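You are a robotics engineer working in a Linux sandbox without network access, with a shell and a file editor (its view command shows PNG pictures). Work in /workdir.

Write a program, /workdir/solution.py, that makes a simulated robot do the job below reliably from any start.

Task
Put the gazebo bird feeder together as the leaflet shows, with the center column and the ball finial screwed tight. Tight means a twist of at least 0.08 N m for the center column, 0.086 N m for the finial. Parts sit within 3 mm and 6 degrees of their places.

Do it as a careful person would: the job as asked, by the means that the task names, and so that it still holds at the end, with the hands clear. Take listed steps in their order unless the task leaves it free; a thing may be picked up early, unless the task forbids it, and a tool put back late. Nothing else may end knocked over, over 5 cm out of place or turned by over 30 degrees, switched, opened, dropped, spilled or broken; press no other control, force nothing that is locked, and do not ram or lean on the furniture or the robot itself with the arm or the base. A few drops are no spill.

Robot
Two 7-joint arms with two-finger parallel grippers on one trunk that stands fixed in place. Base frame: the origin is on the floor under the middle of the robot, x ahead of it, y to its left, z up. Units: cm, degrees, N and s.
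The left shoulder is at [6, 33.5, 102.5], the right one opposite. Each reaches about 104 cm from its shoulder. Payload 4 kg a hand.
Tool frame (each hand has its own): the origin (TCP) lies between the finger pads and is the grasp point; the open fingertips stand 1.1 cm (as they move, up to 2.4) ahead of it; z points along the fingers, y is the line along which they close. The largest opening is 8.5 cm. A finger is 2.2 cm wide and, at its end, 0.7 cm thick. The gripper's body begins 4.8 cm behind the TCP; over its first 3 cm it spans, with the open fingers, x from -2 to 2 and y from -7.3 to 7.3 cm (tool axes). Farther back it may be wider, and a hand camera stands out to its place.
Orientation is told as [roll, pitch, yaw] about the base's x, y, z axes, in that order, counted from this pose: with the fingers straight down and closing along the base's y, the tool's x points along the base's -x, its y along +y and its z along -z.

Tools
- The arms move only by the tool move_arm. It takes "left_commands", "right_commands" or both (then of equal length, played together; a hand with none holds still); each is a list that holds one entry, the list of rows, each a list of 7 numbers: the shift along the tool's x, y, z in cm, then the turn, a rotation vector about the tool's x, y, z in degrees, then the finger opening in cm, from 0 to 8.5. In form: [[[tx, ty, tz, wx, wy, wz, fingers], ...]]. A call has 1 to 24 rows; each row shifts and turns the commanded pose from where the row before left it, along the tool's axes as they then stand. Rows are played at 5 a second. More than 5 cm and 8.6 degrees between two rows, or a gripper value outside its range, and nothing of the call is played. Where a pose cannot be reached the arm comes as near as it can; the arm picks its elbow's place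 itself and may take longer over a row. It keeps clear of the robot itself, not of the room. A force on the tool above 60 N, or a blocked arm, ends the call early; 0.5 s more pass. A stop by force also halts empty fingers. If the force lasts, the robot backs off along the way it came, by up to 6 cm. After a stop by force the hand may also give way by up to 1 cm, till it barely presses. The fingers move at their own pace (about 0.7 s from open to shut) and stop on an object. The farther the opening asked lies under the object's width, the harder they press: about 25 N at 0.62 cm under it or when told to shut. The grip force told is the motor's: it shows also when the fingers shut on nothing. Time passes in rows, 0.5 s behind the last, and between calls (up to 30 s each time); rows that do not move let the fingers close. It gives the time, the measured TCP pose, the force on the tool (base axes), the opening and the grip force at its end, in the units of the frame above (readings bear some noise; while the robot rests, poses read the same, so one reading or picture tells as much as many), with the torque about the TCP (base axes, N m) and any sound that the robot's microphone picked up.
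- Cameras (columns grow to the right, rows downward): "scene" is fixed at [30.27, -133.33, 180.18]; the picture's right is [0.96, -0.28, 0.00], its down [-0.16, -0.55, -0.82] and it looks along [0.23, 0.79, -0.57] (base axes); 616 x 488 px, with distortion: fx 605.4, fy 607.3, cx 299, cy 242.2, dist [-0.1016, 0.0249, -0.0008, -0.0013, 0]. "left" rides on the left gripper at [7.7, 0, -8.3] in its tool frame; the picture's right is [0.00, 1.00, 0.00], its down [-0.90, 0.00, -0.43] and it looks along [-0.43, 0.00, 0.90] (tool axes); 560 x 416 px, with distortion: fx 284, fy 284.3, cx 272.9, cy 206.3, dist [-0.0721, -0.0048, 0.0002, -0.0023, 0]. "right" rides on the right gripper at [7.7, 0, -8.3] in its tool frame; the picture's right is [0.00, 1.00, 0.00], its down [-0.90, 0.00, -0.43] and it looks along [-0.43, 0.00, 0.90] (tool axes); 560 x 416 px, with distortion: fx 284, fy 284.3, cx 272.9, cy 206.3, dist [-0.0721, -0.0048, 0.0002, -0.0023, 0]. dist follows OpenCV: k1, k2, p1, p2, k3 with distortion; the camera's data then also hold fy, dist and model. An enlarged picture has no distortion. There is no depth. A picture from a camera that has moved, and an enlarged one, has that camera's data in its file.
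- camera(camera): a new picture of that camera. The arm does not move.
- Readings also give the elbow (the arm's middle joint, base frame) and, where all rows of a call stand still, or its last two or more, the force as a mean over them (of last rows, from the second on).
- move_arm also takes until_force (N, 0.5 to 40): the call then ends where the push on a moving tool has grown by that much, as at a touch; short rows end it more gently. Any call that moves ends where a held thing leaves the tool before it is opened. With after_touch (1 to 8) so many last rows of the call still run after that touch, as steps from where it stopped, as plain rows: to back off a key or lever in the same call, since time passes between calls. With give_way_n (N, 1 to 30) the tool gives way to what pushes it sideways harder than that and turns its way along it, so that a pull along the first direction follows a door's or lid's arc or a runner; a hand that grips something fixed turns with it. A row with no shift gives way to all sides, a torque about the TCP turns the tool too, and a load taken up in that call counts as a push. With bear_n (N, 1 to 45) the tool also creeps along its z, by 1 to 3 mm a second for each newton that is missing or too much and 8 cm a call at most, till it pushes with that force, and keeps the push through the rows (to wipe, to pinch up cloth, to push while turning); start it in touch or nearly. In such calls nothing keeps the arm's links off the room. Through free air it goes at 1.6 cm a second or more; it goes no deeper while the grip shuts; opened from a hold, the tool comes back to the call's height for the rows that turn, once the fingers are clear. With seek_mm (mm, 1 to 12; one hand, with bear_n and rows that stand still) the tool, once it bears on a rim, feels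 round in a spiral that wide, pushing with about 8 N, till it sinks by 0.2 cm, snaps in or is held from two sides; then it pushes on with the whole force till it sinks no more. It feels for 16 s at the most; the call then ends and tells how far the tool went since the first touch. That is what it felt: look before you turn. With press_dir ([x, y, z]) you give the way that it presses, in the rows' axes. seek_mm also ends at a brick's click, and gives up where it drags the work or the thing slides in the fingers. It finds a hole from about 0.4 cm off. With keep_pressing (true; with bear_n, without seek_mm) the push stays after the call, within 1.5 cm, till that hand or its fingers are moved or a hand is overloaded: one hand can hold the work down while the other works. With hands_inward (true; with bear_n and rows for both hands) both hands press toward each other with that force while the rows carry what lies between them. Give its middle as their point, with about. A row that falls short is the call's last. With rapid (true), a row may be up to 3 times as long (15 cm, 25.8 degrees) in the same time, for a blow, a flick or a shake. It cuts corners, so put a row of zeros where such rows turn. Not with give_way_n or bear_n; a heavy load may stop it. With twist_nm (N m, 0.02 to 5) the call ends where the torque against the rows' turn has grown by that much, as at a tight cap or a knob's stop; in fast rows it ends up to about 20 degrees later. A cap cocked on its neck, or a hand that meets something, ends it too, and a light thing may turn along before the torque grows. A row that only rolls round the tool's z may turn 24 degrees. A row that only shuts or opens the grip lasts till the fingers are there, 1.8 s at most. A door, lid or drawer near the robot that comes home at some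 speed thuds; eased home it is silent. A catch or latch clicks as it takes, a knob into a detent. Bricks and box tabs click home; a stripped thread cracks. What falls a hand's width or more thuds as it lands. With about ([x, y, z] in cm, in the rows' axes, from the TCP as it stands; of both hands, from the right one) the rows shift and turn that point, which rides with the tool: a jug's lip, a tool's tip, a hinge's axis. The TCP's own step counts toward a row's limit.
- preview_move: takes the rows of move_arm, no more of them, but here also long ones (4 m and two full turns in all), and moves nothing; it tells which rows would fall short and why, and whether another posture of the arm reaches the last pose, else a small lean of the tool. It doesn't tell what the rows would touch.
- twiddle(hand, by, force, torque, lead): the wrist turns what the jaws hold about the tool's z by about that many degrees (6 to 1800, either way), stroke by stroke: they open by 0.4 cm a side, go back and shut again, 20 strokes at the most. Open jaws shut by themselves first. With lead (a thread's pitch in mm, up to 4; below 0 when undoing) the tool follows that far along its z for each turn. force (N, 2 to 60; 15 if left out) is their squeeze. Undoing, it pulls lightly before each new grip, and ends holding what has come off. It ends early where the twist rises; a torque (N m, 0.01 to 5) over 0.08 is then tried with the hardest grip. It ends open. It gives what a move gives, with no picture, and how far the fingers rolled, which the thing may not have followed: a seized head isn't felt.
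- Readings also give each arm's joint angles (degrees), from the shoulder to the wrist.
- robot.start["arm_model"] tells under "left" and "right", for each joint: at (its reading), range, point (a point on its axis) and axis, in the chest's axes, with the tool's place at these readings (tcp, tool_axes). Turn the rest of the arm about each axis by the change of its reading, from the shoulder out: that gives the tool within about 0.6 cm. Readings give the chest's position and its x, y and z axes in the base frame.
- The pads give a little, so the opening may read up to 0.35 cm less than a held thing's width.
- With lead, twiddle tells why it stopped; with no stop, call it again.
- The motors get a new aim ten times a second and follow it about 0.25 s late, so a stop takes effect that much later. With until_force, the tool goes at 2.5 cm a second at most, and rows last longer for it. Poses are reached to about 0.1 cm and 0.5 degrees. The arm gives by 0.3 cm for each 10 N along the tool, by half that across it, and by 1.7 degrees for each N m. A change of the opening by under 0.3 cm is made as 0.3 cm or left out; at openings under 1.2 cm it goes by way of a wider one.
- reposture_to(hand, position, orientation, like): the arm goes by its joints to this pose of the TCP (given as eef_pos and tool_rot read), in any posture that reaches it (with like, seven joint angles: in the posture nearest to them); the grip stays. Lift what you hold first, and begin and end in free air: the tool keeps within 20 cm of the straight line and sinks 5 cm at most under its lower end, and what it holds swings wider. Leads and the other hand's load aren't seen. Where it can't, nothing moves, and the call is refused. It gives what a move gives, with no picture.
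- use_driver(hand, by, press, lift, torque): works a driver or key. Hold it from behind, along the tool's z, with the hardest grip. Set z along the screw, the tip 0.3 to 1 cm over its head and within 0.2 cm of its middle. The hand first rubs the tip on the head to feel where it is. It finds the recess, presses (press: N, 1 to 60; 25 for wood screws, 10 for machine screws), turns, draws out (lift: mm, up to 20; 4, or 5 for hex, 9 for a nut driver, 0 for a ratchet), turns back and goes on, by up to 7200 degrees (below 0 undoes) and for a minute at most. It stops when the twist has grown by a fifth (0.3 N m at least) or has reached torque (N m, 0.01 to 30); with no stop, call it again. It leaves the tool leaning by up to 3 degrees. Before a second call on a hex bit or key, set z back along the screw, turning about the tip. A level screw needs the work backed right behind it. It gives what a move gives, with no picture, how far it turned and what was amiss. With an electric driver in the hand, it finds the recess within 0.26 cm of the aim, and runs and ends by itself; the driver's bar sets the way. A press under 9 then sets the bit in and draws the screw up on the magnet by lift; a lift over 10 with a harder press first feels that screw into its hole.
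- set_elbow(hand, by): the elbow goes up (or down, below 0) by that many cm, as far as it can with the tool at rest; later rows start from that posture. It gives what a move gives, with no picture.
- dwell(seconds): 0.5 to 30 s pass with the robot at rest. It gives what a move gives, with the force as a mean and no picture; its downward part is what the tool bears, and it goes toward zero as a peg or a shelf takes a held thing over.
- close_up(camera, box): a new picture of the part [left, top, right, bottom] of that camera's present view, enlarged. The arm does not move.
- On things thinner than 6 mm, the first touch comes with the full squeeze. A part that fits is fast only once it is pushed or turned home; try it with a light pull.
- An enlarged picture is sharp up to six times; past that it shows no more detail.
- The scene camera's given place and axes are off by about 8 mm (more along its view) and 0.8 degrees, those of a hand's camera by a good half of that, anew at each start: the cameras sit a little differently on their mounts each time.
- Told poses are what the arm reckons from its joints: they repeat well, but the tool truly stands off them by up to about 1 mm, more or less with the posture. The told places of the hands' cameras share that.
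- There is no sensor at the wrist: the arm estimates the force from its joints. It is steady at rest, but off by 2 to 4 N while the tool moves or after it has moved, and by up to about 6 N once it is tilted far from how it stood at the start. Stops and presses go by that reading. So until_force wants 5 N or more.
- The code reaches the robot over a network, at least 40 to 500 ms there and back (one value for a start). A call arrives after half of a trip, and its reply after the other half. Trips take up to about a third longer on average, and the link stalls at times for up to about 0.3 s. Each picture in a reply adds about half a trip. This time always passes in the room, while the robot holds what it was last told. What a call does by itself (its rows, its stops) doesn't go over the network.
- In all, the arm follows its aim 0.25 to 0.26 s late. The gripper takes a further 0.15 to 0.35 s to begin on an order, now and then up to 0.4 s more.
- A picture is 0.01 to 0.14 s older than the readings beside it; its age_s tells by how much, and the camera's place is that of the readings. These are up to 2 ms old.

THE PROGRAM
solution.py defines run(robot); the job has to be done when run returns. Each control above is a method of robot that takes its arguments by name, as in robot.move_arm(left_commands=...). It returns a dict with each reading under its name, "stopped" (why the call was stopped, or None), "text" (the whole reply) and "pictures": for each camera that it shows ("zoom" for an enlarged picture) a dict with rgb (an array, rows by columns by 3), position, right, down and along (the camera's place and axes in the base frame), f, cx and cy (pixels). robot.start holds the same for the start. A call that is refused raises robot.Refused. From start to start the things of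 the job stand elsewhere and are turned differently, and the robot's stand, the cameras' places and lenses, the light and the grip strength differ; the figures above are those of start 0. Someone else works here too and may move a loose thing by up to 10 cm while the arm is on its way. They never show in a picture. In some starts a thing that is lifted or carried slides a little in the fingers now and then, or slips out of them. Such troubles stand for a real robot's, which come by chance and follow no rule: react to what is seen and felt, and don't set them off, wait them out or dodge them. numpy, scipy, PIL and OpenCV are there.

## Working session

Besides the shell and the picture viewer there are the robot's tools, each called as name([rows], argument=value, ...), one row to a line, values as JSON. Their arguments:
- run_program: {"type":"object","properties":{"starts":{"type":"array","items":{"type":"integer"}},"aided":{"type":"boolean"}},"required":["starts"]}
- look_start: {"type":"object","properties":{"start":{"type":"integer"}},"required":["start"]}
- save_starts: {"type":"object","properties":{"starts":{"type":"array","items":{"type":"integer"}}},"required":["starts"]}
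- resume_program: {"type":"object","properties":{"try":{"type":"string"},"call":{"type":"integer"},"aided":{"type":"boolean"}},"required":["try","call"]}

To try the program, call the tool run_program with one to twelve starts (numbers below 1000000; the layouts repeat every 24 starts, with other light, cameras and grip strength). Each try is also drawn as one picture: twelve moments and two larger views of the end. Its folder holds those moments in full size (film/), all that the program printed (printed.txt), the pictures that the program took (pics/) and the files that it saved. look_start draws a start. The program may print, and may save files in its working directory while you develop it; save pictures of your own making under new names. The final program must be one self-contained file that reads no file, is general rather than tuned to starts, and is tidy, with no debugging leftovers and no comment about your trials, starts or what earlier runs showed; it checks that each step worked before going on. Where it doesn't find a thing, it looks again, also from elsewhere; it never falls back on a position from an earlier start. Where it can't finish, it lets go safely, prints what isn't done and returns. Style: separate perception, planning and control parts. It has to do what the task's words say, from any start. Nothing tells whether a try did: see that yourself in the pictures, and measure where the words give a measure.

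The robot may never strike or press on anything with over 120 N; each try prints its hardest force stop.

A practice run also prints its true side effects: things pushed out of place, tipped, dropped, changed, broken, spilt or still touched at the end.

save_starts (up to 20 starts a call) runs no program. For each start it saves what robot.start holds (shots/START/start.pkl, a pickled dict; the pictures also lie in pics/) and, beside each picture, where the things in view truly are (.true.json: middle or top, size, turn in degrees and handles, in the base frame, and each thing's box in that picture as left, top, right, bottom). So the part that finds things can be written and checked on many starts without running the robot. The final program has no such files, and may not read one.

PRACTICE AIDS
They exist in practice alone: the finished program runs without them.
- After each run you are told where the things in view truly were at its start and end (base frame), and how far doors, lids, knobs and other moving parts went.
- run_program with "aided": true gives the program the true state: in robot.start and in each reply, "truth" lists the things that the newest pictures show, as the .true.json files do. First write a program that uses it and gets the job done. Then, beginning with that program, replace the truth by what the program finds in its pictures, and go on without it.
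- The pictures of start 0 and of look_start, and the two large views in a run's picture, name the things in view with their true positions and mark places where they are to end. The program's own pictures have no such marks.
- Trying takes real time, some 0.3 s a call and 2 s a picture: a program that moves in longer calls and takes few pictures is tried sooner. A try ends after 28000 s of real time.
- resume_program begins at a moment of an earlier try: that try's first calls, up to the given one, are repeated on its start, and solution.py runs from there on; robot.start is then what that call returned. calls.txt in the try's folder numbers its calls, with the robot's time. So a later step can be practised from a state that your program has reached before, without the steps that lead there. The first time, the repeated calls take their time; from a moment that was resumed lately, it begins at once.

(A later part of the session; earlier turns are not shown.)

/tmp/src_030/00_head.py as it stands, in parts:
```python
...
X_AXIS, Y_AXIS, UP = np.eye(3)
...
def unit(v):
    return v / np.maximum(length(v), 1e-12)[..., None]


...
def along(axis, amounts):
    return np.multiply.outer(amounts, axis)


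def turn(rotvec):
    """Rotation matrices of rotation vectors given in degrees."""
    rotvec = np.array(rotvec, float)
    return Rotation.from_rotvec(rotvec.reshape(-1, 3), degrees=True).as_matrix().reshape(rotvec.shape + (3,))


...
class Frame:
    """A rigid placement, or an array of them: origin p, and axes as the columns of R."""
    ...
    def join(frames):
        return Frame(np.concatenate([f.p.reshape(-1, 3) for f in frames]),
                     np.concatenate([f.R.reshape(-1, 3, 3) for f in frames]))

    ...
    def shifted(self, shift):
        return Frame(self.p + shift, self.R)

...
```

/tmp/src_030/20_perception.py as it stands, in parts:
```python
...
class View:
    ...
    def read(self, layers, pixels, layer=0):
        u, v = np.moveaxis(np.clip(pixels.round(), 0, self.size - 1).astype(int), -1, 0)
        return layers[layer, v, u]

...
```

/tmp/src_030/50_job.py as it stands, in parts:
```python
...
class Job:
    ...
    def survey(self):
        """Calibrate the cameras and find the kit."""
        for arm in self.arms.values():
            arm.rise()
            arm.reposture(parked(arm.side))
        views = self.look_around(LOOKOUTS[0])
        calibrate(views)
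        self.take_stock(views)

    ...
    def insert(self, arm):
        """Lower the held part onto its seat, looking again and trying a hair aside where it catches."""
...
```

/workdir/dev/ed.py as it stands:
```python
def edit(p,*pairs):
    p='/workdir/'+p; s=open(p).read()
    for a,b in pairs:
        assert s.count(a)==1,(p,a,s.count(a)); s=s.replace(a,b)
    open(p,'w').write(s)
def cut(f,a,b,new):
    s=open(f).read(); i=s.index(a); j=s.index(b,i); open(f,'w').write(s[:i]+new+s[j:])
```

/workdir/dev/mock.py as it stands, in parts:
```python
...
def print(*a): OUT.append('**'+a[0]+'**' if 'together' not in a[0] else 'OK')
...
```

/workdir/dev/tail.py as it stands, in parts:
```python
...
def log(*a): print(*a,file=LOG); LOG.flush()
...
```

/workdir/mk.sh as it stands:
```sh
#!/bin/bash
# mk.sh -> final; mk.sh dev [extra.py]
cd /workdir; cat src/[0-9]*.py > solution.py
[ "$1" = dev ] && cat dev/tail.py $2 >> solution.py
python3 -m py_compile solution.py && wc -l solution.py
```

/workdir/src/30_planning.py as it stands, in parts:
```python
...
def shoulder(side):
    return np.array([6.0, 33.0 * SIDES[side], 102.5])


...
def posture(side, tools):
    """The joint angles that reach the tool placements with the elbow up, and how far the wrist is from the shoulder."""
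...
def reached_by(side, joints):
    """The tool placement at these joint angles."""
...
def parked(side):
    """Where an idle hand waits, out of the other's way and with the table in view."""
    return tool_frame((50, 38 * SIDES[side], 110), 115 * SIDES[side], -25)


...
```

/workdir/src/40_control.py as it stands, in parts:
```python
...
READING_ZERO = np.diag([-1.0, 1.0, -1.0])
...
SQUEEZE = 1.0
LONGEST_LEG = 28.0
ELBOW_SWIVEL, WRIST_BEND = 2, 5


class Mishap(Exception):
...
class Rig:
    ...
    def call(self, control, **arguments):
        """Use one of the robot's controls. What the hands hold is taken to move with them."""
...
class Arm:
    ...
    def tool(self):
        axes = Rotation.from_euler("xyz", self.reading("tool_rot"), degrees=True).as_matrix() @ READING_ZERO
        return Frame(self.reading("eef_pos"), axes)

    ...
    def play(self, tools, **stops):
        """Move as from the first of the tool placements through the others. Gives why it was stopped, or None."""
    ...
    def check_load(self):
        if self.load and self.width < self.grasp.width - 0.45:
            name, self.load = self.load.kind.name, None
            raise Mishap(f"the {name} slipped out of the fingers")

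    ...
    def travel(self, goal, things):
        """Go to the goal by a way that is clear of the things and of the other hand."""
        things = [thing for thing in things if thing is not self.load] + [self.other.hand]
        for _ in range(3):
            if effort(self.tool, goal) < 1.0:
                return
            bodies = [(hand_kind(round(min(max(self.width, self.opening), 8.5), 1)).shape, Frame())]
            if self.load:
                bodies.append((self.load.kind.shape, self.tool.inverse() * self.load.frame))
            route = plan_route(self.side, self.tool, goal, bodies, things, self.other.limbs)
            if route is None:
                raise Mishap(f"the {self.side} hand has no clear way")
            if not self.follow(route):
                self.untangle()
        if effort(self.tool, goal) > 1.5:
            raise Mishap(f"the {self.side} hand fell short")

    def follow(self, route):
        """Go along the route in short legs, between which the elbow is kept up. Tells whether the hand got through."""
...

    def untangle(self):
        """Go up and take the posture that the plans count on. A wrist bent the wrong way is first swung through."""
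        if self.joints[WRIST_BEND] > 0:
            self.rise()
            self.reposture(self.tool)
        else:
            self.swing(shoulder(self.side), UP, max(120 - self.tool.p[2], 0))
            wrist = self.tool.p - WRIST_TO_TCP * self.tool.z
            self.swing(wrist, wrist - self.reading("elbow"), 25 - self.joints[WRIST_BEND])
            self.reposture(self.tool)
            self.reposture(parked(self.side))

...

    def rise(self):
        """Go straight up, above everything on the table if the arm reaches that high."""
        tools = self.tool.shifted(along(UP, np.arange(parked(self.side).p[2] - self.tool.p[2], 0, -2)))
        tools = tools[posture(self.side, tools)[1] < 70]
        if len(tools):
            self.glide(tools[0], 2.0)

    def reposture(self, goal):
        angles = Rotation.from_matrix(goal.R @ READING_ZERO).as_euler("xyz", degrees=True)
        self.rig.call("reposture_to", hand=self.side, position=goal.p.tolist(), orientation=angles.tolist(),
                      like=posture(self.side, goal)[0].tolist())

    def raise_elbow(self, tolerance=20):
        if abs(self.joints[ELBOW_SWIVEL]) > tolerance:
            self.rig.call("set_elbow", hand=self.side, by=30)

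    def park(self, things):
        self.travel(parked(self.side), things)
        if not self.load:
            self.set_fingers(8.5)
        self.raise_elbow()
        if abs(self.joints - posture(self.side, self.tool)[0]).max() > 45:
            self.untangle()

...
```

resume_program(try="030_start103", call=221)

```text
start 103: the program ran to its end; ended at 569 s after 7 calls; force stops 0; side effects: feeder rail1 is still touched; picture: runs/034_start103/film.png
truly, at the start (base frame, cm): feeder base middle [72.6, 7.0, 75.3], turned 86.0 degrees; gazebo post middle [59.0, 32.8, 80.0], turned -90.0 degrees; gazebo post middle [59.0, 28.4, 80.0], turned -90.0 degrees; gazebo post middle [58.9, 24.0, 80.0], turned -90.0 degrees; shingle roof middle [88.5, 39.7, 78.7], turned 111.0 degrees; gazebo post middle [63.2, 32.8, 80.0], turned -90.0 degrees; gazebo post middle [63.2, 28.4, 80.0], turned -90.0 degrees; gazebo post middle [63.1, 24.0, 80.0], turned -90.0 degrees; eave ring middle [78.8, -29.2, 74.7], turned -163.0 degrees; seed tube middle [73.9, -13.6, 78.8], turned 52.0 degrees; gazebo railing middle [57.1, -12.3, 77.3], turned -79.0 degrees; gazebo railing middle [58.3, -18.4, 77.3], turned -79.0 degrees; gazebo railing middle [59.5, -24.5, 77.3], turned -79.0 degrees; gazebo railing middle [61.4, -11.5, 77.3], turned -79.0 degrees; gazebo railing middle [62.6, -17.6, 77.3], turned -79.0 degrees; gazebo railing middle [63.8, -23.7, 77.3], turned -79.0 degrees
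truly, at the end (base frame, cm): feeder base middle [67.0, 6.2, 75.3], turned -97.0 degrees; gazebo post middle [59.0, 32.8, 80.0], turned -90.0 degrees; gazebo post middle [59.0, 28.4, 80.0], turned -90.0 degrees; gazebo post middle [58.9, 24.0, 80.0], turned -90.0 degrees; shingle roof middle [88.5, 39.7, 78.7], turned 111.0 degrees; gazebo post middle [63.2, 32.8, 80.0], turned -90.0 degrees; gazebo post middle [63.2, 28.4, 80.0], turned -90.0 degrees; gazebo post middle [63.1, 24.0, 80.0], turned -90.0 degrees; eave ring middle [78.8, -29.2, 74.7], turned -163.0 degrees; seed tube middle [67.0, 6.2, 80.0], turned 59.0 degrees; gazebo railing middle [50.4, 37.1, 106.6], turned -65.0 degrees; gazebo railing middle [58.3, -18.4, 77.3], turned -79.0 degrees; gazebo railing middle [59.5, -24.5, 77.3], turned -79.0 degrees; gazebo railing middle [70.8, 11.2, 77.9], turned -38.0 degrees; gazebo railing middle [62.6, -17.6, 77.3], turned -79.0 degrees; gazebo railing middle [63.8, -23.7, 77.3], turned -79.0 degrees
ok [-10.  39. -86.  82. -78. -75. 132.] [ -8.  39. -81.  80. -79. -72. 131.] [ 70.   8. 124.]
ok [-13.  35. -69.  82. -67. -44.  88.] [-13.  39. -73.  81. -64. -48.  90.] [ 77.   7. 129.]
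ok [-16.  30. -52.  83. -57. -13.  44.] [-16.  32. -54.  82. -57. -14.  47.] [ 79.   8. 128.]
ok [-18.  25. -34.  83. -46.  18.   0.] [-18.  26. -34.  82. -46.  18.   0.] [ 76.  13. 122.]
ok [-21.  20. -17.  84. -36.  50. -43.] [-19.  20. -15.  83. -37.  50. -42.] [ 66.  25. 114.]
ok [-24.  15.   0.  84. -25.  81. -87.] [-24.  15.  -0.  84. -26.  81. -87.] [ 50.  38. 110.]
```

```bash
cd /workdir && python3 - <<'E'
import sys; sys.path.insert(0,'dev')
from ed import *
cut('src/40_control.py','    def untangle(self):','    def rise(self):','')
cut('src/40_control.py','    def reposture(self, goal):','    def raise_elbow(','''    def reposture(self):
        """Rise, swing the whole arm higher still about its shoulder, and go by the joints to the parked posture."""
        self.rise()
        pivot = shoulder(self.side)
        swings = along(unit(np.cross(self.tool.p - pivot, UP)), np.linspace(0, max(ALOFT - self.tool.p[2], 0), 20))
        self.play(Frame(pivot, turn(swings)) * self.tool.shifted(-pivot))
        for joints in np.linspace(self.joints, posture(self.side, parked(self.side))[0], 7)[1:]:
            goal = reached_by(self.side, joints)
            angles = Rotation.from_matrix(goal.R @ READING_ZERO).as_euler("xyz", degrees=True)
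            self.rig.call("reposture_to", hand=self.side, position=goal.p.tolist(), orientation=angles.tolist(),
                          like=joints.tolist())
            self.check_load()

''')
edit('src/40_control.py',
('''            if not self.follow(route):
                self.untangle()''','''            if not self.follow(route):
                self.reposture()'''),
('''.max() > 45:
            self.untangle()''','''.max() > 45:
            self.reposture()'''),
('LONGEST_LEG = 28.0\nELBOW_SWIVEL, WRIST_BEND = 2, 5\n','LONGEST_LEG = 28.0\nALOFT = 120.0\nELBOW_SWIVEL = 2\n'))
edit('src/50_job.py',('''            arm.rise()
            arm.reposture(parked(arm.side))
''','''            arm.reposture()
'''))
E
sed -n 808,850p runs/030_start104/log.txt | grep -E "roof" | cut -c1-200 | head; ls runs/030_start104/v0549.pkl; grep -h -A8 "^# take .* roof" runs/030_start104/log.txt | tail -9 | sed -E 's/q \[[^]]*\]//' | cut -c1-170
```

```text
  confirm roof [74.81 49.52 74.1 ] yaw 14.4 lean [-0. -0.] 0.04/337 ERR [1.21 7.82 0.1 ] yaw -0.6 truetilt 0
  confirm roof [73.49 41.78 74.  ] yaw 14.6 lean [-0. -0.] 0.82/451 ERR [-0.11  0.08 -0.  ] yaw -0.4 truetilt 0
  find roof [73.49 41.78 74.  ] yaw 14.6 lean [-0. -0.] 0.8070175438596491 ERR [-0.11  0.08 -0.  ] yaw -0.4 truetilt 0
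runs/030_start104/v0549.pkl
# take left roof [73.49 41.78 74.  ] yaw 14.6 lean [-0. -0.] pick 15/15.0/0.0 place [62.08  9.95 95.38] -19/15.0/-0.0 cost 0.6 | call 589 real 1205
590    l 16r [71.42 41.29 90.74] 15/15.1/0.1 F [-1.  3.  0.] Tz 0.13 g 5.44 0  t 1135.7  
591    look l 455.3
  track roof [73.51 41.64 74.07] yaw 14.2 lean [-0. -0.] moved [ 0.02 -0.14  0.07] [-0.   0.  -0.3] sup ['0.97/284'] ERR [-0.09 -0.06  0.07] yaw -0.8 truetilt 0
592    l 9r [72.63 41.42 86.51] 14/15.1/0.1 F [-1.  2.  1.] Tz 0.11 g 5.44 0  t 1138.4  
593    l 4r [72.99 41.51 84.57] 14/15.2/-0.3 F [-2.  1.  0.] Tz 0.15 g 5.44 0  t 1139.8  
594    l 2r [73.22 41.62 84.08] 14/14.6/0.0 F [-1.  2. -0.] Tz 0.16 g 5.44 0  t 1140.7  
595    l 1r [73.21 41.62 84.08] 14/14.6/0.0 F [-1.  1. -0.] Tz 0.06 g 3.81 35  t 1142.1  
596    l 7r [73.22 41.58 87.5 ] 14/14.6/0.0 F [ 1.  0. -6.] Tz 0.04 g 3.81 34  t 1144.1  
```

```bash
cd /workdir && cat dev/twist3.py | head -30; python3 dev/twist3.py 030_start97 030_start99 030_start101 030_start104 030_start105 030_start106 030_start107 2>&1 | cut -c1-220 | tail -30; grep -il "crack" runs/030*/log.txt; ./mk.sh dev; rm -rf /tmp/src_035; cp -r src /tmp/src_035
```

```text
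import re,sys,numpy as np
for run in sys.argv[1:]:
    on=False; txt=''; last=None
    for l in open(f'/workdir/runs/{run}/log.txt'):
        if l.startswith('# screw'): on=True; cur=[]; txt+='\n'
        if l.startswith(('# fit_part','# recover')): on=False
        if not on: continue
        m=re.search(r' [lr] (\d+)r .*Tz (\S+) g \S+ (\d+) ',l)
        if m:
            if last is not None: cur.append(round(100*(last-float(m[2]))))
            last=float(m[2]) if m[1]=='12' and int(m[3])>10 else None
            if last is not None: g=m[3]
        m=re.search(r'INSPECT (\w+)',l)
        if m: txt+=(' | '+' '.join(map(str,cur)) if cur else f'{run[-2:]} {m[1][:3]}'); cur=[]
    print(txt[1:])
97 cen | -5 -3 8 -13 2 9 -6 10 | 3 -6 9 15 11 21 8 29 | 12 24 23 18 | 20 28 29 -3
97 fin | -1 8 13 25 5 -12 -3 -17 | -18 -13 -4 -1 4 -9 9 -13 | 2 10 24 -12 -17 12 13 32 | 33 28 7 41 | 26 31 19 21 | 27 32 30 35
99 cen | 4 14 2 0 -8 0 0 -2 | 8 15 1 16 | 20 18 13 14 | 6 14 23 20
99 fin | 0 1 12 -10 4 2 11 -2 | 4 10 5 6 14 0 -5 12 | 1 6 3 5 | 8 5 9 8 | 22 51 42 9 | 8 24 10 48
01 cen | -3 -5 -11 9 -7 3 -4 -1 | 0 -5 2 4 | 14 17 14 11 | 16 17 19 16
01 fin | -5 -7 5 12 -9 10 -12 -16 | 2 -1 1 8 15 5 13 6 | 8 3 14 1 | 9 -8 -4 -5 | 23 7 4 9 | 13 20 9 12
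04 cen | 4 13 21 -4 8 1 18 6 | -4 -18 8 14 | 38 30 15 11 | 32 14 5 8
04 fin | -14 9 5 11 14 5 11 5 | 2 -5 1 -6 -8 18 2 2 | -1 14 -2 19 | 11 -2 -14 20 | 21 31 42 34 | 6 42 35 50
05 cen | 3 2 6 2 -2 0 4 -9 | 14 -13 7 27 | 16 -3 9 -2 | 23 0 15 7
05 fin | 0 -4 20 12 1 3 6 -1 | 1 -6 -1 -2 -2 22 -9 -14 | 4 3 10 7 | -11 9 3 15 | 36 42 27 17 | 56 52 29 40
06 cen | 8 5 -2 0 -2 -4 1 -12 | -3 3 2 15 10 23 15 5 | 11 19 24 11
06 fin | 9 0 5 -5 9 7 4 2 | 4 12 12 5 -4 7 -4 -8 | 4 -3 1 -2 | 12 0 -6 1 | 15 23 30 9 | 25 19 24 21
07 cen | 6 7 3 5 0 6 3 21 | -1 6 -1 15 | 17 23 31 5 | 3 12 12 22
07 fin | 12 5 -5 25 11 9 3 -8 | 0 -8 0 5 -14 -2 4 9 | 9 1 6 -6 | 15 0 -14 15 | 26 20 26 26 | 33 17 38 42
2122 solution.py
```

```bash
cd /workdir && for r in 97 99 101 104 105 106 107; do python3 - $r <<'E'
import re,sys
L=open(f'/workdir/runs/030_start{sys.argv[1]}/log.txt').read()
for seg in L.split('# screw')[1:]:
    seg=seg.split('# fit_part')[0]
    y=[round(float(x)) for x in re.findall(r'track base \[[^\]]*\] yaw (\S+)',seg)]
    h=re.findall(r'INSPECT [\w ]+ \[\S+ \S+ (\S+)\]',seg); g=re.findall(r' 12r \[[^\]]*\] (\S+) .* g (\S+) (\d\d) ',seg)[0]
    print(sys.argv[1],g,'yaw',y,'h',[round(float(x),2) for x in h])
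E
done
```

```text
97 ('-75/29.7/-0.2', '1.6', '35') yaw [12, 11, 37, 19, 1] h [0.57, 0.3, 0.19, 0.15, 0.18]
97 ('-15/30.3/0.1', '3.0', '34') yaw [1, 1, 1, 0, -7, -18, -18] h [0.66, 0.48, 0.3, 0.09, 0.02, 0.06, 0.06]
99 ('-15/14.8/0.0', '1.6', '41') yaw [20, 7, 5, 20, 22] h [0.47, 0.17, 0.03, 0.03, 0.01]
99 ('-75/30.3/0.0', '3.04', '40') yaw [22, 20, 19, 18, 17, 50, 56] h [0.56, 0.36, 0.17, 0.09, 0.03, 0.05, 0.01]
101 ('-75/15.3/0.1', '1.61', '32') yaw [42, 40, 36, 49, 57] h [0.42, 0.14, 0.0, -0.23, -0.22]
101 ('-15/30.0/0.4', '3.07', '26') yaw [56, 56, 56, 56, 56, 55, 78] h [0.52, 0.34, 0.17, 0.06, -0.03, -0.05, -0.01]
104 ('-60/15.1/0.2', '1.6', '36') yaw [47, 46, 42, 36, 41] h [0.42, 0.13, 0.0, -0.03, -0.03]
104 ('-60/15.0/0.2', '3.03', '36') yaw [41, 40, 38, 37, 35, 44, 74] h [0.5, 0.31, 0.12, 0.03, -0.06, -0.06, -0.06]
105 ('-30/30.1/0.3', '1.58', '39') yaw [11, 5, 4, 4, 29] h [0.51, 0.19, 0.05, 0.03, 0.01]
105 ('-30/30.1/0.4', '3.02', '39') yaw [-15, -15, -15, -15, -15, 13, -4] h [0.62, 0.4, 0.19, 0.09, -0.03, -0.02, -0.01]
106 ('-75/15.1/0.1', '1.55', '27') yaw [-18, -18, -7, -39] h [0.54, 0.25, 0.09, 0.12]
106 ('-75/15.1/0.1', '3.0', '19') yaw [-39, -39, -39, -39, -40, -16, -17] h [0.57, 0.36, 0.18, 0.07, -0.01, -0.01, -0.02]
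107 ('-75/15.1/0.2', '1.56', '40') yaw [30, 29, 27, 29, 21] h [0.52, 0.22, 0.08, 0.07, 0.11]
107 ('-15/30.1/0.3', '3.04', '28') yaw [21, 21, 21, 20, 19, 45, 62] h [0.53, 0.34, 0.14, 0.05, -0.04, -0.05, -0.1]
```

```bash
cd /workdir && for r in 101 106 107 99; do python3 - $r <<'E'
import re,sys
L=open(f'/workdir/runs/030_start{sys.argv[1]}/log.txt').read()
seg=L.split('# screw')[-1]
print(sys.argv[1],' '.join(f'{a}/{b}' for a,b in re.findall(r' 12r .* g (\S+) (\d\d) ',seg)[::2]))
E
done
```

```text
101 3.07/26 3.07/25 3.07/26 3.07/26 3.07/26 3.07/26 3.07/26 3.07/27 3.07/26 3.07/26 3.07/26 3.07/26 3.05/25 3.05/23 3.05/23 3.0/22
106 3.0/19 3.0/19 3.0/19 3.0/18 3.0/19 3.04/19 3.04/19 3.0/19 3.0/19 3.0/19 3.0/19 3.0/18 3.04/18 3.0/21 3.04/21 3.0/18
107 3.04/28 3.04/28 3.04/28 3.04/28 3.0/28 3.0/28 3.0/28 3.0/28 3.0/24 3.0/28 3.0/28 3.0/24 3.04/28 3.04/25 3.04/28 3.04/28
99 3.04/40 3.04/40 3.04/40 3.04/40 3.04/40 3.04/40 3.0/40 3.0/40 3.0/41 3.0/40 3.0/40 3.0/40 3.04/40 3.08/40 3.04/40 3.04/40
```

run_program(starts=[103,120,122,124,126,127,129,130], aided=true)

```text
start 103: the program ran to its end; ended at 1784 s after 854 calls; force stops 0; side effects: none; picture: runs/035_start103/film.png
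truly, at the start (base frame, cm): feeder base middle [72.6, 7.0, 75.3], turned 86.0 degrees; gazebo post middle [59.0, 32.8, 80.0], turned -90.0 degrees; gazebo post middle [59.0, 28.4, 80.0], turned -90.0 degrees; gazebo post middle [58.9, 24.0, 80.0], turned -90.0 degrees; shingle roof middle [88.5, 39.7, 78.7], turned 111.0 degrees; gazebo post middle [63.2, 32.8, 80.0], turned -90.0 degrees; gazebo post middle [63.2, 28.4, 80.0], turned -90.0 degrees; gazebo post middle [63.1, 24.0, 80.0], turned -90.0 degrees; eave ring middle [78.8, -29.2, 74.7], turned -163.0 degrees; seed tube middle [73.9, -13.6, 78.8], turned 52.0 degrees; gazebo railing middle [57.1, -12.3, 77.3], turned -79.0 degrees; gazebo railing middle [58.3, -18.4, 77.3], turned -79.0 degrees; gazebo railing middle [59.5, -24.5, 77.3], turned -79.0 degrees; gazebo railing middle [61.4, -11.5, 77.3], turned -79.0 degrees; gazebo railing middle [62.6, -17.6, 77.3], turned -79.0 degrees; gazebo railing middle [63.8, -23.7, 77.3], turned -79.0 degrees
truly, at the end (base frame, cm): feeder base middle [67.1, 6.1, 75.3], turned -153.0 degrees; gazebo post middle [60.7, 2.8, 80.6], turned 117.0 degrees; gazebo post middle [66.7, -1.1, 80.6], turned 27.0 degrees; gazebo post middle [61.1, 10.0, 80.6], turned 101.0 degrees; shingle roof middle [67.1, 6.1, 90.1], turned -93.0 degrees; gazebo post middle [73.6, 9.4, 80.6], turned 117.0 degrees; gazebo post middle [67.5, 13.3, 80.6], turned 72.0 degrees; gazebo post middle [73.2, 2.2, 80.6], turned 147.0 degrees; eave ring middle [67.1, 6.1, 85.5], turned 87.0 degrees; seed tube middle [67.1, 6.1, 80.0], turned -101.0 degrees; gazebo railing middle [63.7, 0.8, 77.9], turned 147.0 degrees; gazebo railing middle [60.9, 6.4, 77.9], turned 87.0 degrees; gazebo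 railing middle [70.0, 0.5, 77.9], turned 27.0 degrees; gazebo railing middle [70.5, 11.4, 77.9], turned 147.0 degrees; gazebo railing middle [64.2, 11.6, 77.9], turned -152.0 degrees; gazebo railing middle [73.3, 5.8, 77.9], turned 87.0 degrees
Looking again, as the roof is not where it was.
The bird feeder is put together.

start 120: the program ran to its end; ended at 2218 s after 1066 calls; force stops 0; side effects: none; picture: runs/035_start120/film.png
truly, at the start (base frame, cm): feeder base middle [74.7, -1.3, 75.3], turned 176.0 degrees; gazebo post middle [54.4, 23.5, 80.0], turned -98.0 degrees; gazebo post middle [53.8, 19.1, 80.0], turned -98.0 degrees; gazebo post middle [53.2, 14.7, 80.0], turned -98.0 degrees; shingle roof middle [73.4, 36.1, 78.7], turned -88.0 degrees; gazebo post middle [58.6, 22.9, 80.0], turned -98.0 degrees; gazebo post middle [58.0, 18.5, 80.0], turned -98.0 degrees; gazebo post middle [57.4, 14.2, 80.0], turned -98.0 degrees; eave ring middle [76.8, -27.2, 74.7], turned 37.0 degrees; seed tube middle [74.1, 13.5, 78.8], turned 118.0 degrees; gazebo railing middle [55.1, -10.7, 77.3], turned -86.0 degrees; gazebo railing middle [55.5, -16.9, 77.3], turned -86.0 degrees; gazebo railing middle [55.9, -23.1, 77.3], turned -86.0 degrees; gazebo railing middle [59.5, -10.4, 77.3], turned -86.0 degrees; gazebo railing middle [59.9, -16.6, 77.3], turned -86.0 degrees; gazebo railing middle [60.3, -22.8, 77.3], turned -86.0 degrees
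truly, at the end (base frame, cm): feeder base middle [69.1, -1.6, 75.3], turned 142.0 degrees; gazebo post middle [70.1, 5.5, 80.6], turned 172.0 degrees; gazebo post middle [63.4, 2.8, 80.6], turned 156.0 degrees; gazebo post middle [62.4, -4.3, 80.6], turned 171.0 degrees; shingle roof middle [69.0, -1.7, 90.1], turned 142.0 degrees; gazebo post middle [75.8, 1.0, 80.6], turned 111.0 degrees; gazebo post middle [74.8, -6.1, 80.6], turned -159.0 degrees; gazebo post middle [68.0, -8.8, 80.6], turned 160.0 degrees; eave ring middle [69.1, -1.7, 85.5], turned -38.0 degrees; seed tube middle [69.0, -1.7, 80.0], turned -175.0 degrees; gazebo railing middle [66.7, 4.1, 77.9], turned -158.0 degrees; gazebo railing middle [65.2, -6.5, 77.9], turned 142.0 degrees; gazebo railing middle [62.9, -0.8, 77.9], turned -98.0 degrees; gazebo railing middle [72.9, 3.3, 77.9], turned 142.0 degrees; gazebo railing middle [71.4, -7.5, 77.9], turned -158.0 degrees; gazebo railing middle [75.3, -2.6, 77.9], turned 82.0 degrees
Looking again, as the seed tube slipped out of the fingers.
Looking again, as the eave ring slipped out of the fingers.
The bird feeder is put together.

start 122: the program ran to its end; ended at 1681 s after 873 calls; force stops 0; side effects: none; picture: runs/035_start122/film.png
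truly, at the start (base frame, cm): feeder base middle [70.8, 5.5, 75.3], turned -90.0 degrees; gazebo post middle [58.3, 31.5, 80.0], turned -109.0 degrees; gazebo post middle [56.9, 27.3, 80.0], turned -109.0 degrees; gazebo post middle [55.5, 23.2, 80.0], turned -109.0 degrees; shingle roof middle [79.7, 29.6, 78.7], turned 1.0 degrees; gazebo post middle [62.3, 30.1, 80.0], turned -109.0 degrees; gazebo post middle [60.9, 26.0, 80.0], turned -109.0 degrees; gazebo post middle [59.5, 21.8, 80.0], turned -109.0 degrees; eave ring middle [77.0, -32.6, 74.7], turned 169.0 degrees; seed tube middle [73.2, -12.5, 78.8], turned -176.0 degrees; gazebo railing middle [56.0, -18.6, 77.3], turned -82.0 degrees; gazebo railing middle [56.8, -24.7, 77.3], turned -82.0 degrees; gazebo railing middle [57.7, -30.9, 77.3], turned -82.0 degrees; gazebo railing middle [60.4, -18.0, 77.3], turned -82.0 degrees; gazebo railing middle [61.2, -24.1, 77.3], turned -82.0 degrees; gazebo railing middle [62.1, -30.2, 77.3], turned -82.0 degrees
truly, at the end (base frame, cm): feeder base middle [64.8, 3.5, 75.3], turned 46.0 degrees; gazebo post middle [59.7, -1.7, 80.6], turned 90.0 degrees; gazebo post middle [66.8, -3.5, 80.6], turned 106.0 degrees; gazebo post middle [57.8, 5.2, 80.6], turned 77.0 degrees; shingle roof middle [64.8, 3.5, 90.1], turned -74.0 degrees; gazebo post middle [69.9, 8.6, 80.6], turned 91.0 degrees; gazebo post middle [62.9, 10.4, 80.6], turned 46.0 degrees; gazebo post middle [71.8, 1.7, 80.6], turned 76.0 degrees; eave ring middle [64.8, 3.4, 85.5], turned 46.0 degrees; seed tube middle [64.8, 3.4, 80.0], turned 41.0 degrees; gazebo railing middle [63.3, -2.6, 77.9], turned 166.0 degrees; gazebo railing middle [66.3, 9.6, 77.9], turned 166.0 degrees; gazebo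 railing middle [58.8, 1.8, 77.9], turned 106.0 degrees; gazebo railing middle [60.3, 7.8, 77.9], turned -134.0 degrees; gazebo railing middle [69.3, -0.9, 77.9], turned -134.0 degrees; gazebo railing middle [70.8, 5.2, 77.9], turned 106.0 degrees
The bird feeder is put together.

start 124: the program ran to its end; ended at 2005 s after 917 calls; force stops 0; side effects: none; picture: runs/035_start124/film.png
truly, at the start (base frame, cm): feeder base middle [73.2, 0.0, 75.3], turned -82.0 degrees; gazebo post middle [55.8, 26.7, 80.0], turned -103.0 degrees; gazebo post middle [54.9, 22.4, 80.0], turned -103.0 degrees; gazebo post middle [53.9, 18.1, 80.0], turned -103.0 degrees; shingle roof middle [76.6, 27.8, 78.7], turned 91.0 degrees; gazebo post middle [59.9, 25.7, 80.0], turned -103.0 degrees; gazebo post middle [59.0, 21.5, 80.0], turned -103.0 degrees; gazebo post middle [58.0, 17.2, 80.0], turned -103.0 degrees; eave ring middle [78.5, -26.7, 74.7], turned 174.0 degrees; seed tube middle [54.8, 7.8, 78.8], turned -76.0 degrees; gazebo railing middle [54.3, -13.3, 77.3], turned -87.0 degrees; gazebo railing middle [54.6, -19.5, 77.3], turned -87.0 degrees; gazebo railing middle [54.9, -25.7, 77.3], turned -87.0 degrees; gazebo railing middle [58.7, -13.1, 77.3], turned -87.0 degrees; gazebo railing middle [59.0, -19.3, 77.3], turned -87.0 degrees; gazebo railing middle [59.3, -25.5, 77.3], turned -87.0 degrees
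truly, at the end (base frame, cm): feeder base middle [65.9, 2.5, 75.3], turned -148.0 degrees; gazebo post middle [65.7, 9.7, 80.6], turned 61.0 degrees; gazebo post middle [72.0, 6.3, 80.6], turned 122.0 degrees; gazebo post middle [59.8, -1.3, 80.6], turned 107.0 degrees; shingle roof middle [65.9, 2.6, 90.1], turned -28.0 degrees; gazebo post middle [72.3, -0.9, 80.6], turned 151.0 degrees; gazebo post middle [59.5, 5.9, 80.6], turned 107.0 degrees; gazebo post middle [66.2, -4.7, 80.6], turned 167.0 degrees; eave ring middle [66.0, 2.4, 85.5], turned 92.0 degrees; seed tube middle [65.9, 2.5, 80.0], turned 147.0 degrees; gazebo railing middle [72.1, 2.7, 77.9], turned -88.0 degrees; gazebo railing middle [62.9, -3.0, 77.9], turned 152.0 degrees; gazebo railing middle [62.6, 7.8, 77.9], turned 32.0 degrees; gazebo railing middle [59.6, 2.3, 77.9], turned -88.0 degrees; gazebo railing middle [68.8, 8.0, 77.9], turned 152.0 degrees; gazebo railing middle [69.2, -2.8, 77.9], turned 32.0 degrees
The bird feeder is put together.

start 126: the program ran to its end; ended at 1573 s after 862 calls; force stops 0; side effects: none; picture: runs/035_start126/film.png
truly, at the start (base frame, cm): feeder base middle [74.9, 10.7, 75.3], turned 172.0 degrees; gazebo post middle [53.0, 33.9, 80.0], turned -90.0 degrees; gazebo post middle [53.0, 29.5, 80.0], turned -90.0 degrees; gazebo post middle [53.0, 25.1, 80.0], turned -90.0 degrees; shingle roof middle [78.0, 44.6, 78.7], turned -99.0 degrees; gazebo post middle [57.2, 33.9, 80.0], turned -90.0 degrees; gazebo post middle [57.2, 29.5, 80.0], turned -90.0 degrees; gazebo post middle [57.2, 25.1, 80.0], turned -90.0 degrees; eave ring middle [72.5, -24.4, 74.7], turned 175.0 degrees; seed tube middle [69.9, -7.2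, 78.8], turned 109.0 degrees; gazebo railing middle [53.8, 0.0, 77.3], turned -89.0 degrees; gazebo railing middle [54.0, -6.2, 77.3], turned -89.0 degrees; gazebo railing middle [54.1, -12.4, 77.3], turned -89.0 degrees; gazebo railing middle [58.2, 0.1, 77.3], turned -89.0 degrees; gazebo railing middle [58.4, -6.1, 77.3], turned -89.0 degrees; gazebo railing middle [58.5, -12.3, 77.3], turned -89.0 degrees
truly, at the end (base frame, cm): feeder base middle [70.1, 9.4, 75.3], turned 55.0 degrees; gazebo post middle [67.1, 16.0, 80.6], turned -18.0 degrees; gazebo post middle [73.1, 2.9, 80.6], turned -125.0 degrees; gazebo post middle [77.3, 8.7, 80.6], turned -20.0 degrees; shingle roof middle [70.1, 9.4, 90.1], turned -6.0 degrees; gazebo post middle [74.2, 15.3, 80.6], turned -35.0 degrees; gazebo post middle [62.9, 10.1, 80.6], turned -96.0 degrees; gazebo post middle [65.9, 3.6, 80.6], turned -51.0 degrees; eave ring middle [70.1, 9.5, 85.5], turned -126.0 degrees; seed tube middle [70.1, 9.5, 80.0], turned 151.0 degrees; gazebo railing middle [65.0, 13.0, 77.9], turned 55.0 degrees; gazebo railing middle [75.2, 5.9, 77.9], turned 55.0 degrees; gazebo railing middle [69.6, 3.2, 77.9], turned 175.0 degrees; gazebo railing middle [70.6, 15.6, 77.9], turned -5.0 degrees; gazebo railing middle [64.4, 6.7, 77.9], turned -65.0 degrees; gazebo railing middle [75.7, 12.1, 77.9], turned -65.0 degrees
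The bird feeder is put together.

start 127: the program ran to its end; ended at 1567 s after 869 calls; force stops 0; side effects: none; picture: runs/035_start127/film.png
truly, at the start (base frame, cm): feeder base middle [72.6, 7.0, 75.3], turned 86.0 degrees; gazebo post middle [59.0, 32.8, 80.0], turned -90.0 degrees; gazebo post middle [59.0, 28.4, 80.0], turned -90.0 degrees; gazebo post middle [58.9, 24.0, 80.0], turned -90.0 degrees; shingle roof middle [88.5, 39.7, 78.7], turned 111.0 degrees; gazebo post middle [63.2, 32.8, 80.0], turned -90.0 degrees; gazebo post middle [63.2, 28.4, 80.0], turned -90.0 degrees; gazebo post middle [63.1, 24.0, 80.0], turned -90.0 degrees; eave ring middle [78.8, -29.2, 74.7], turned -163.0 degrees; seed tube middle [73.9, -13.6, 78.8], turned 52.0 degrees; gazebo railing middle [57.1, -12.3, 77.3], turned -79.0 degrees; gazebo railing middle [58.3, -18.4, 77.3], turned -79.0 degrees; gazebo railing middle [59.5, -24.5, 77.3], turned -79.0 degrees; gazebo railing middle [61.4, -11.5, 77.3], turned -79.0 degrees; gazebo railing middle [62.6, -17.6, 77.3], turned -79.0 degrees; gazebo railing middle [63.8, -23.7, 77.3], turned -79.0 degrees
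truly, at the end (base frame, cm): feeder base middle [66.5, 6.6, 75.3], turned -35.0 degrees; gazebo post middle [60.5, 10.8, 80.6], turned -36.0 degrees; gazebo post middle [65.8, -0.5, 80.6], turned -95.0 degrees; gazebo post middle [72.3, 2.5, 80.6], turned -66.0 degrees; shingle roof middle [66.4, 6.7, 90.1], turned 145.0 degrees; gazebo post middle [72.9, 9.6, 80.6], turned -51.0 degrees; gazebo post middle [59.9, 3.6, 80.6], turned -65.0 degrees; gazebo post middle [67.1, 13.8, 80.6], turned -155.0 degrees; eave ring middle [66.4, 6.6, 85.5], turned -96.0 degrees; seed tube middle [66.5, 6.7, 80.0], turned 94.0 degrees; gazebo railing middle [60.2, 7.1, 77.9], turned 85.0 degrees; gazebo railing middle [63.8, 12.3, 77.9], turned -155.0 degrees; gazebo railing middle [69.2, 1.0, 77.9], turned -155.0 degrees; gazebo railing middle [62.9, 1.5, 77.9], turned -35.0 degrees; gazebo railing middle [70.0, 11.8, 77.9], turned -35.0 degrees; gazebo railing middle [72.7, 6.1, 77.9], turned -95.0 degrees
Looking again, as the seed tube is not where it was.
The bird feeder is put together.

start 129: the program ran to its end; ended at 1753 s after 886 calls; force stops 0; side effects: none; picture: runs/035_start129/film.png
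truly, at the start (base frame, cm): feeder base middle [79.9, -5.3, 75.3], turned 178.0 degrees; gazebo post middle [56.4, 7.9, 80.0], turned -83.0 degrees; gazebo post middle [56.9, 3.5, 80.0], turned -83.0 degrees; gazebo post middle [57.5, -0.9, 80.0], turned -83.0 degrees; shingle roof middle [68.6, 32.1, 78.7], turned 72.0 degrees; gazebo post middle [60.5, 8.4, 80.0], turned -83.0 degrees; gazebo post middle [61.1, 4.0, 80.0], turned -83.0 degrees; gazebo post middle [61.7, -0.3, 80.0], turned -83.0 degrees; eave ring middle [78.8, -41.9, 74.7], turned 68.0 degrees; seed tube middle [73.7, -21.9, 78.8], turned 103.0 degrees; gazebo railing middle [58.8, -22.9, 77.3], turned -85.0 degrees; gazebo railing middle [59.3, -29.1, 77.3], turned -85.0 degrees; gazebo railing middle [59.8, -35.3, 77.3], turned -85.0 degrees; gazebo railing middle [63.2, -22.6, 77.3], turned -85.0 degrees; gazebo railing middle [63.7, -28.8, 77.3], turned -85.0 degrees; gazebo railing middle [64.2, -34.9, 77.3], turned -85.0 degrees
truly, at the end (base frame, cm): feeder base middle [72.6, -11.8, 75.3], turned -127.0 degrees; gazebo post middle [68.3, -17.6, 80.6], turned 128.0 degrees; gazebo post middle [79.8, -12.7, 80.6], turned 113.0 degrees; gazebo post middle [76.9, -6.0, 80.6], turned 127.0 degrees; shingle roof middle [72.6, -11.8, 90.1], turned -7.0 degrees; gazebo post middle [75.5, -18.5, 80.6], turned -172.0 degrees; gazebo post middle [69.8, -5.2, 80.6], turned 113.0 degrees; gazebo post middle [65.4, -10.9, 80.6], turned 112.0 degrees; eave ring middle [72.6, -11.8, 85.5], turned -67.0 degrees; seed tube middle [72.6, -11.9, 80.0], turned -6.0 degrees; gazebo railing middle [77.7, -15.5, 77.9], turned -126.0 degrees; gazebo railing middle [71.9, -18.0, 77.9], turned 173.0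 degrees; gazebo railing middle [78.3, -9.3, 77.9], turned 113.0 degrees; gazebo railing middle [67.6, -8.1, 77.9], turned -127.0 degrees; gazebo railing middle [73.3, -5.6, 77.9], turned 174.0 degrees; gazebo railing middle [66.9, -14.3, 77.9], turned -67.0 degrees
The bird feeder is put together.

start 130: the program ran to its end; ended at 1677 s after 854 calls; force stops 0; side effects: none; picture: runs/035_start130/film.png
truly, at the start (base frame, cm): feeder base middle [71.8, 8.9, 75.3], turned 178.0 degrees; gazebo post middle [55.5, 35.5, 80.0], turned -62.0 degrees; gazebo post middle [57.6, 31.6, 80.0], turned -62.0 degrees; gazebo post middle [59.6, 27.7, 80.0], turned -62.0 degrees; shingle roof middle [81.0, 48.1, 78.7], turned -175.0 degrees; gazebo post middle [59.1, 37.5, 80.0], turned -62.0 degrees; gazebo post middle [61.2, 33.6, 80.0], turned -62.0 degrees; gazebo post middle [63.3, 29.8, 80.0], turned -62.0 degrees; eave ring middle [78.2, -29.6, 74.7], turned 0.0 degrees; seed tube middle [77.9, -13.9, 78.8], turned -142.0 degrees; gazebo railing middle [52.8, -8.5, 77.3], turned -86.0 degrees; gazebo railing middle [53.3, -14.7, 77.3], turned -86.0 degrees; gazebo railing middle [53.7, -20.9, 77.3], turned -86.0 degrees; gazebo railing middle [57.2, -8.2, 77.3], turned -86.0 degrees; gazebo railing middle [57.7, -14.4, 77.3], turned -86.0 degrees; gazebo railing middle [58.1, -20.6, 77.3], turned -86.0 degrees
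truly, at the end (base frame, cm): feeder base middle [61.4, 5.5, 75.3], turned -84.0 degrees; gazebo post middle [67.3, 9.7, 80.6], turned -175.0 degrees; gazebo post middle [68.0, 2.5, 80.6], turned 155.0 degrees; gazebo post middle [55.6, 1.3, 80.6], turned -145.0 degrees; shingle roof middle [61.4, 5.6, 90.1], turned 36.0 degrees; gazebo post middle [60.8, 12.7, 80.6], turned -160.0 degrees; gazebo post middle [54.9, 8.5, 80.6], turned 170.0 degrees; gazebo post middle [62.1, -1.6, 80.6], turned 171.0 degrees; eave ring middle [61.4, 5.5, 85.5], turned -85.0 degrees; seed tube middle [61.5, 5.5, 80.0], turned 120.0 degrees; gazebo railing middle [67.7, 6.2, 77.9], turned -84.0 degrees; gazebo railing middle [58.9, -0.2, 77.9], turned 156.0 degrees; gazebo railing middle [57.8, 10.6, 77.9], turned 36.0 degrees; gazebo railing middle [64.0, 11.2, 77.9], turned 156.0 degrees; gazebo railing middle [55.2, 4.9, 77.9], turned -84.0 degrees; gazebo railing middle [65.1, 0.5, 77.9], turned 36.0 degrees
The bird feeder is put together.
```

```bash
cd /workdir; grep -B4 "MISHAP" runs/035_start120/log.txt | sed -E 's/q \[[^]]*\]//' | cut -c1-170; python3 dev/twist3.py 035_start{103,120,122,124,126,127,129,130} | cut -c1-160; python3 - <<'E'
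import re,glob,numpy as np
for f in sorted(glob.glob('/workdir/runs/035_*/log.txt')):
    L=open(f).read()
    q=np.array([list(map(int,m.split())) for m in re.findall(r' q \[([^\]]*)\]',L)])[16:]
    print(f.split('/')[-2],'j6 min',q[:,5].min(),'|j3|',abs(q[:,2]).max(),'|j7|',abs(q[:,6]).max(),'repostures',L.count('reposture_to')//6-2,'tries',L.count('TRY'))
E
```

```text
246    l 2r [74.2  13.51 82.04] 117/-54.9/0.3 F [-1.  0. -0.] Tz 0.13 g 7.58 0  t 573.9  
247    l 1r [74.21 13.51 82.05] 117/-55.0/0.2 F [-2. -0.  0.] Tz 0.22 g 5.55 19  t 575.5  
248    l 7r [74.17 13.48 85.56] 117/-54.9/0.3 F [-1. -1. -1.] Tz 0.11 g 5.55 20  t 577.6  
249    l 10r [70.98  8.04 99.18] 109/-54.8/-0.1 F [-1.  1. -1.] Tz -0.04 g 4.59 0  t 579.6 stopped in row 6 (left hand): the held thing left the tool [('heard', 'thud')]
!!! MISHAP the seed tube slipped out of the fingers | call 249
--
732    r 4r [ 78.61 -33.78  77.37] 37/29.9/0.0 F [-0.  2.  1.] Tz -0.27 g 3.89 0  t 1477.8  
733    r 2r [ 78.85 -33.67  76.94] 37/30.5/0.1 F [ 1.  2. -0.] Tz -0.23 g 3.89 0  t 1479.0  
734    r 1r [ 78.84 -33.65  76.85] 37/30.5/0.1 F [ 1.  3. -0.] Tz -0.22 g 2.77 21  t 1480.4  
735    r 7r [ 78.85 -33.6   80.41] 37/30.5/0.1 F [0. 2. 0.] Tz -0.31 g 1.78 0  t 1482.7 stopped in row 7 (right hand): the held thing left the tool 
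!!! MISHAP the eave ring slipped out of the fingers | call 735
03 cen | -14 -5 4 -12 9 -6 8 -5 | 6 11 14 8 | 21 12 23 16 | 13 26 9 35
03 fin | -3 -6 23 3 18 10 11 -4 | 3 -3 5 4 9 -8 0 -2 | -5 6 -1 7 | -5 -11 -10 16 | 18 22 2 19 | 25 31 4 42
20 cen | -4 -2 -1 -13 -1 -2 -2 -16 | 0 9 -8 -24 | 11 13 4 1 | 3 -1 9 -10 | 2 4 -10 10
20 fin | -7 18 -9 -9 -1 -9 4 -5 | 15 7 -8 -7 -12 -22 13 3 | -11 -9 -14 -2 | 18 -20 -4 -1 | -1 10 48 4 | 17 8 21 37
22 cen | -5 9 2 8 -11 -10 5 -4 | 9 5 -2 9 | 18 0 9 11 | 1 5 7 5
22 fin | 2 -9 5 9 3 -11 14 16 | -7 -9 17 -14 -5 15 17 11 | 20 5 0 -26 | -4 -2 3 17 | 35 23 13 31 | 34 35 8 22
24 cen | 7 34 7 7 -6 12 14 -3 | 8 19 17 19 | 11 -1 -8 -6 | 14 3 14 -8 | 16 3 18 13
24 fin | -1 -3 22 6 -19 3 11 3 | 10 2 4 1 7 2 -13 5 | -5 -8 8 2 | 8 15 5 7 | 20 15 2 33 | 1 25 12 13
26 cen | -14 7 7 -8 11 1 -14 4 | 32 -8 13 1 | 14 14 15 31 | 16 47 12 22
26 fin | 3 6 5 -9 -2 -1 -3 -16 | 8 6 14 13 7 -2 -6 7 | 20 4 -2 7 | -11 -7 0 18 | 15 47 15 61 | 38 21 25 49
27 cen | 5 4 0 -17 -10 -3 7 15 | -12 -7 -3 -10 | -3 18 17 8 | 12 22 -4 20
27 fin | -3 -2 5 -2 -9 16 7 6 | 3 5 0 -9 -6 4 -2 13 | 22 6 0 10 | 15 12 12 5 | 38 12 25 18 | 8 45 55 18
29 cen | 6 11 -15 -2 -28 12 -2 11 | -16 -10 -7 11 | -2 20 12 2 | 0 -19 -23 -9
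29 fin | -2 1 22 13 -10 -14 23 -10 | -6 3 2 32 -6 11 6 6 | 5 12 -6 5 | -1 -1 9 -8 | 20 34 23 27 | 35 23 14 14
30 cen | -13 -8 -5 -6 -8 -11 26 -9 | 0 3 8 14 | 26 2 10 -2 | -15 -5 20 17
30 fin | -3 4 5 15 5 -12 13 -3 | -24 0 -31 12 -14 -1 11 -1 | 20 -11 -1 -5 | -2 3 6 -11 | 39 45 32 30 | 9 40 13 40
035_start103 j6 min 9 |j3| 51 |j7| 112 repostures 0 tries 19
035_start120 j6 min 12 |j3| 62 |j7| 148 repostures 0 tries 18
035_start122 j6 min 23 |j3| 64 |j7| 137 repostures 0 tries 17
035_start124 j6 min 28 |j3| 56 |j7| 132 repostures 0 tries 17
035_start126 j6 min 11 |j3| 52 |j7| 154 repostures 0 tries 18
035_start127 j6 min 20 |j3| 54 |j7| 119 repostures 0 tries 18
035_start129 j6 min 14 |j3| 64 |j7| 147 repostures 0 tries 18
035_start130 j6 min 31 |j3| 69 |j7| 175 repostures 1 tries 17
```

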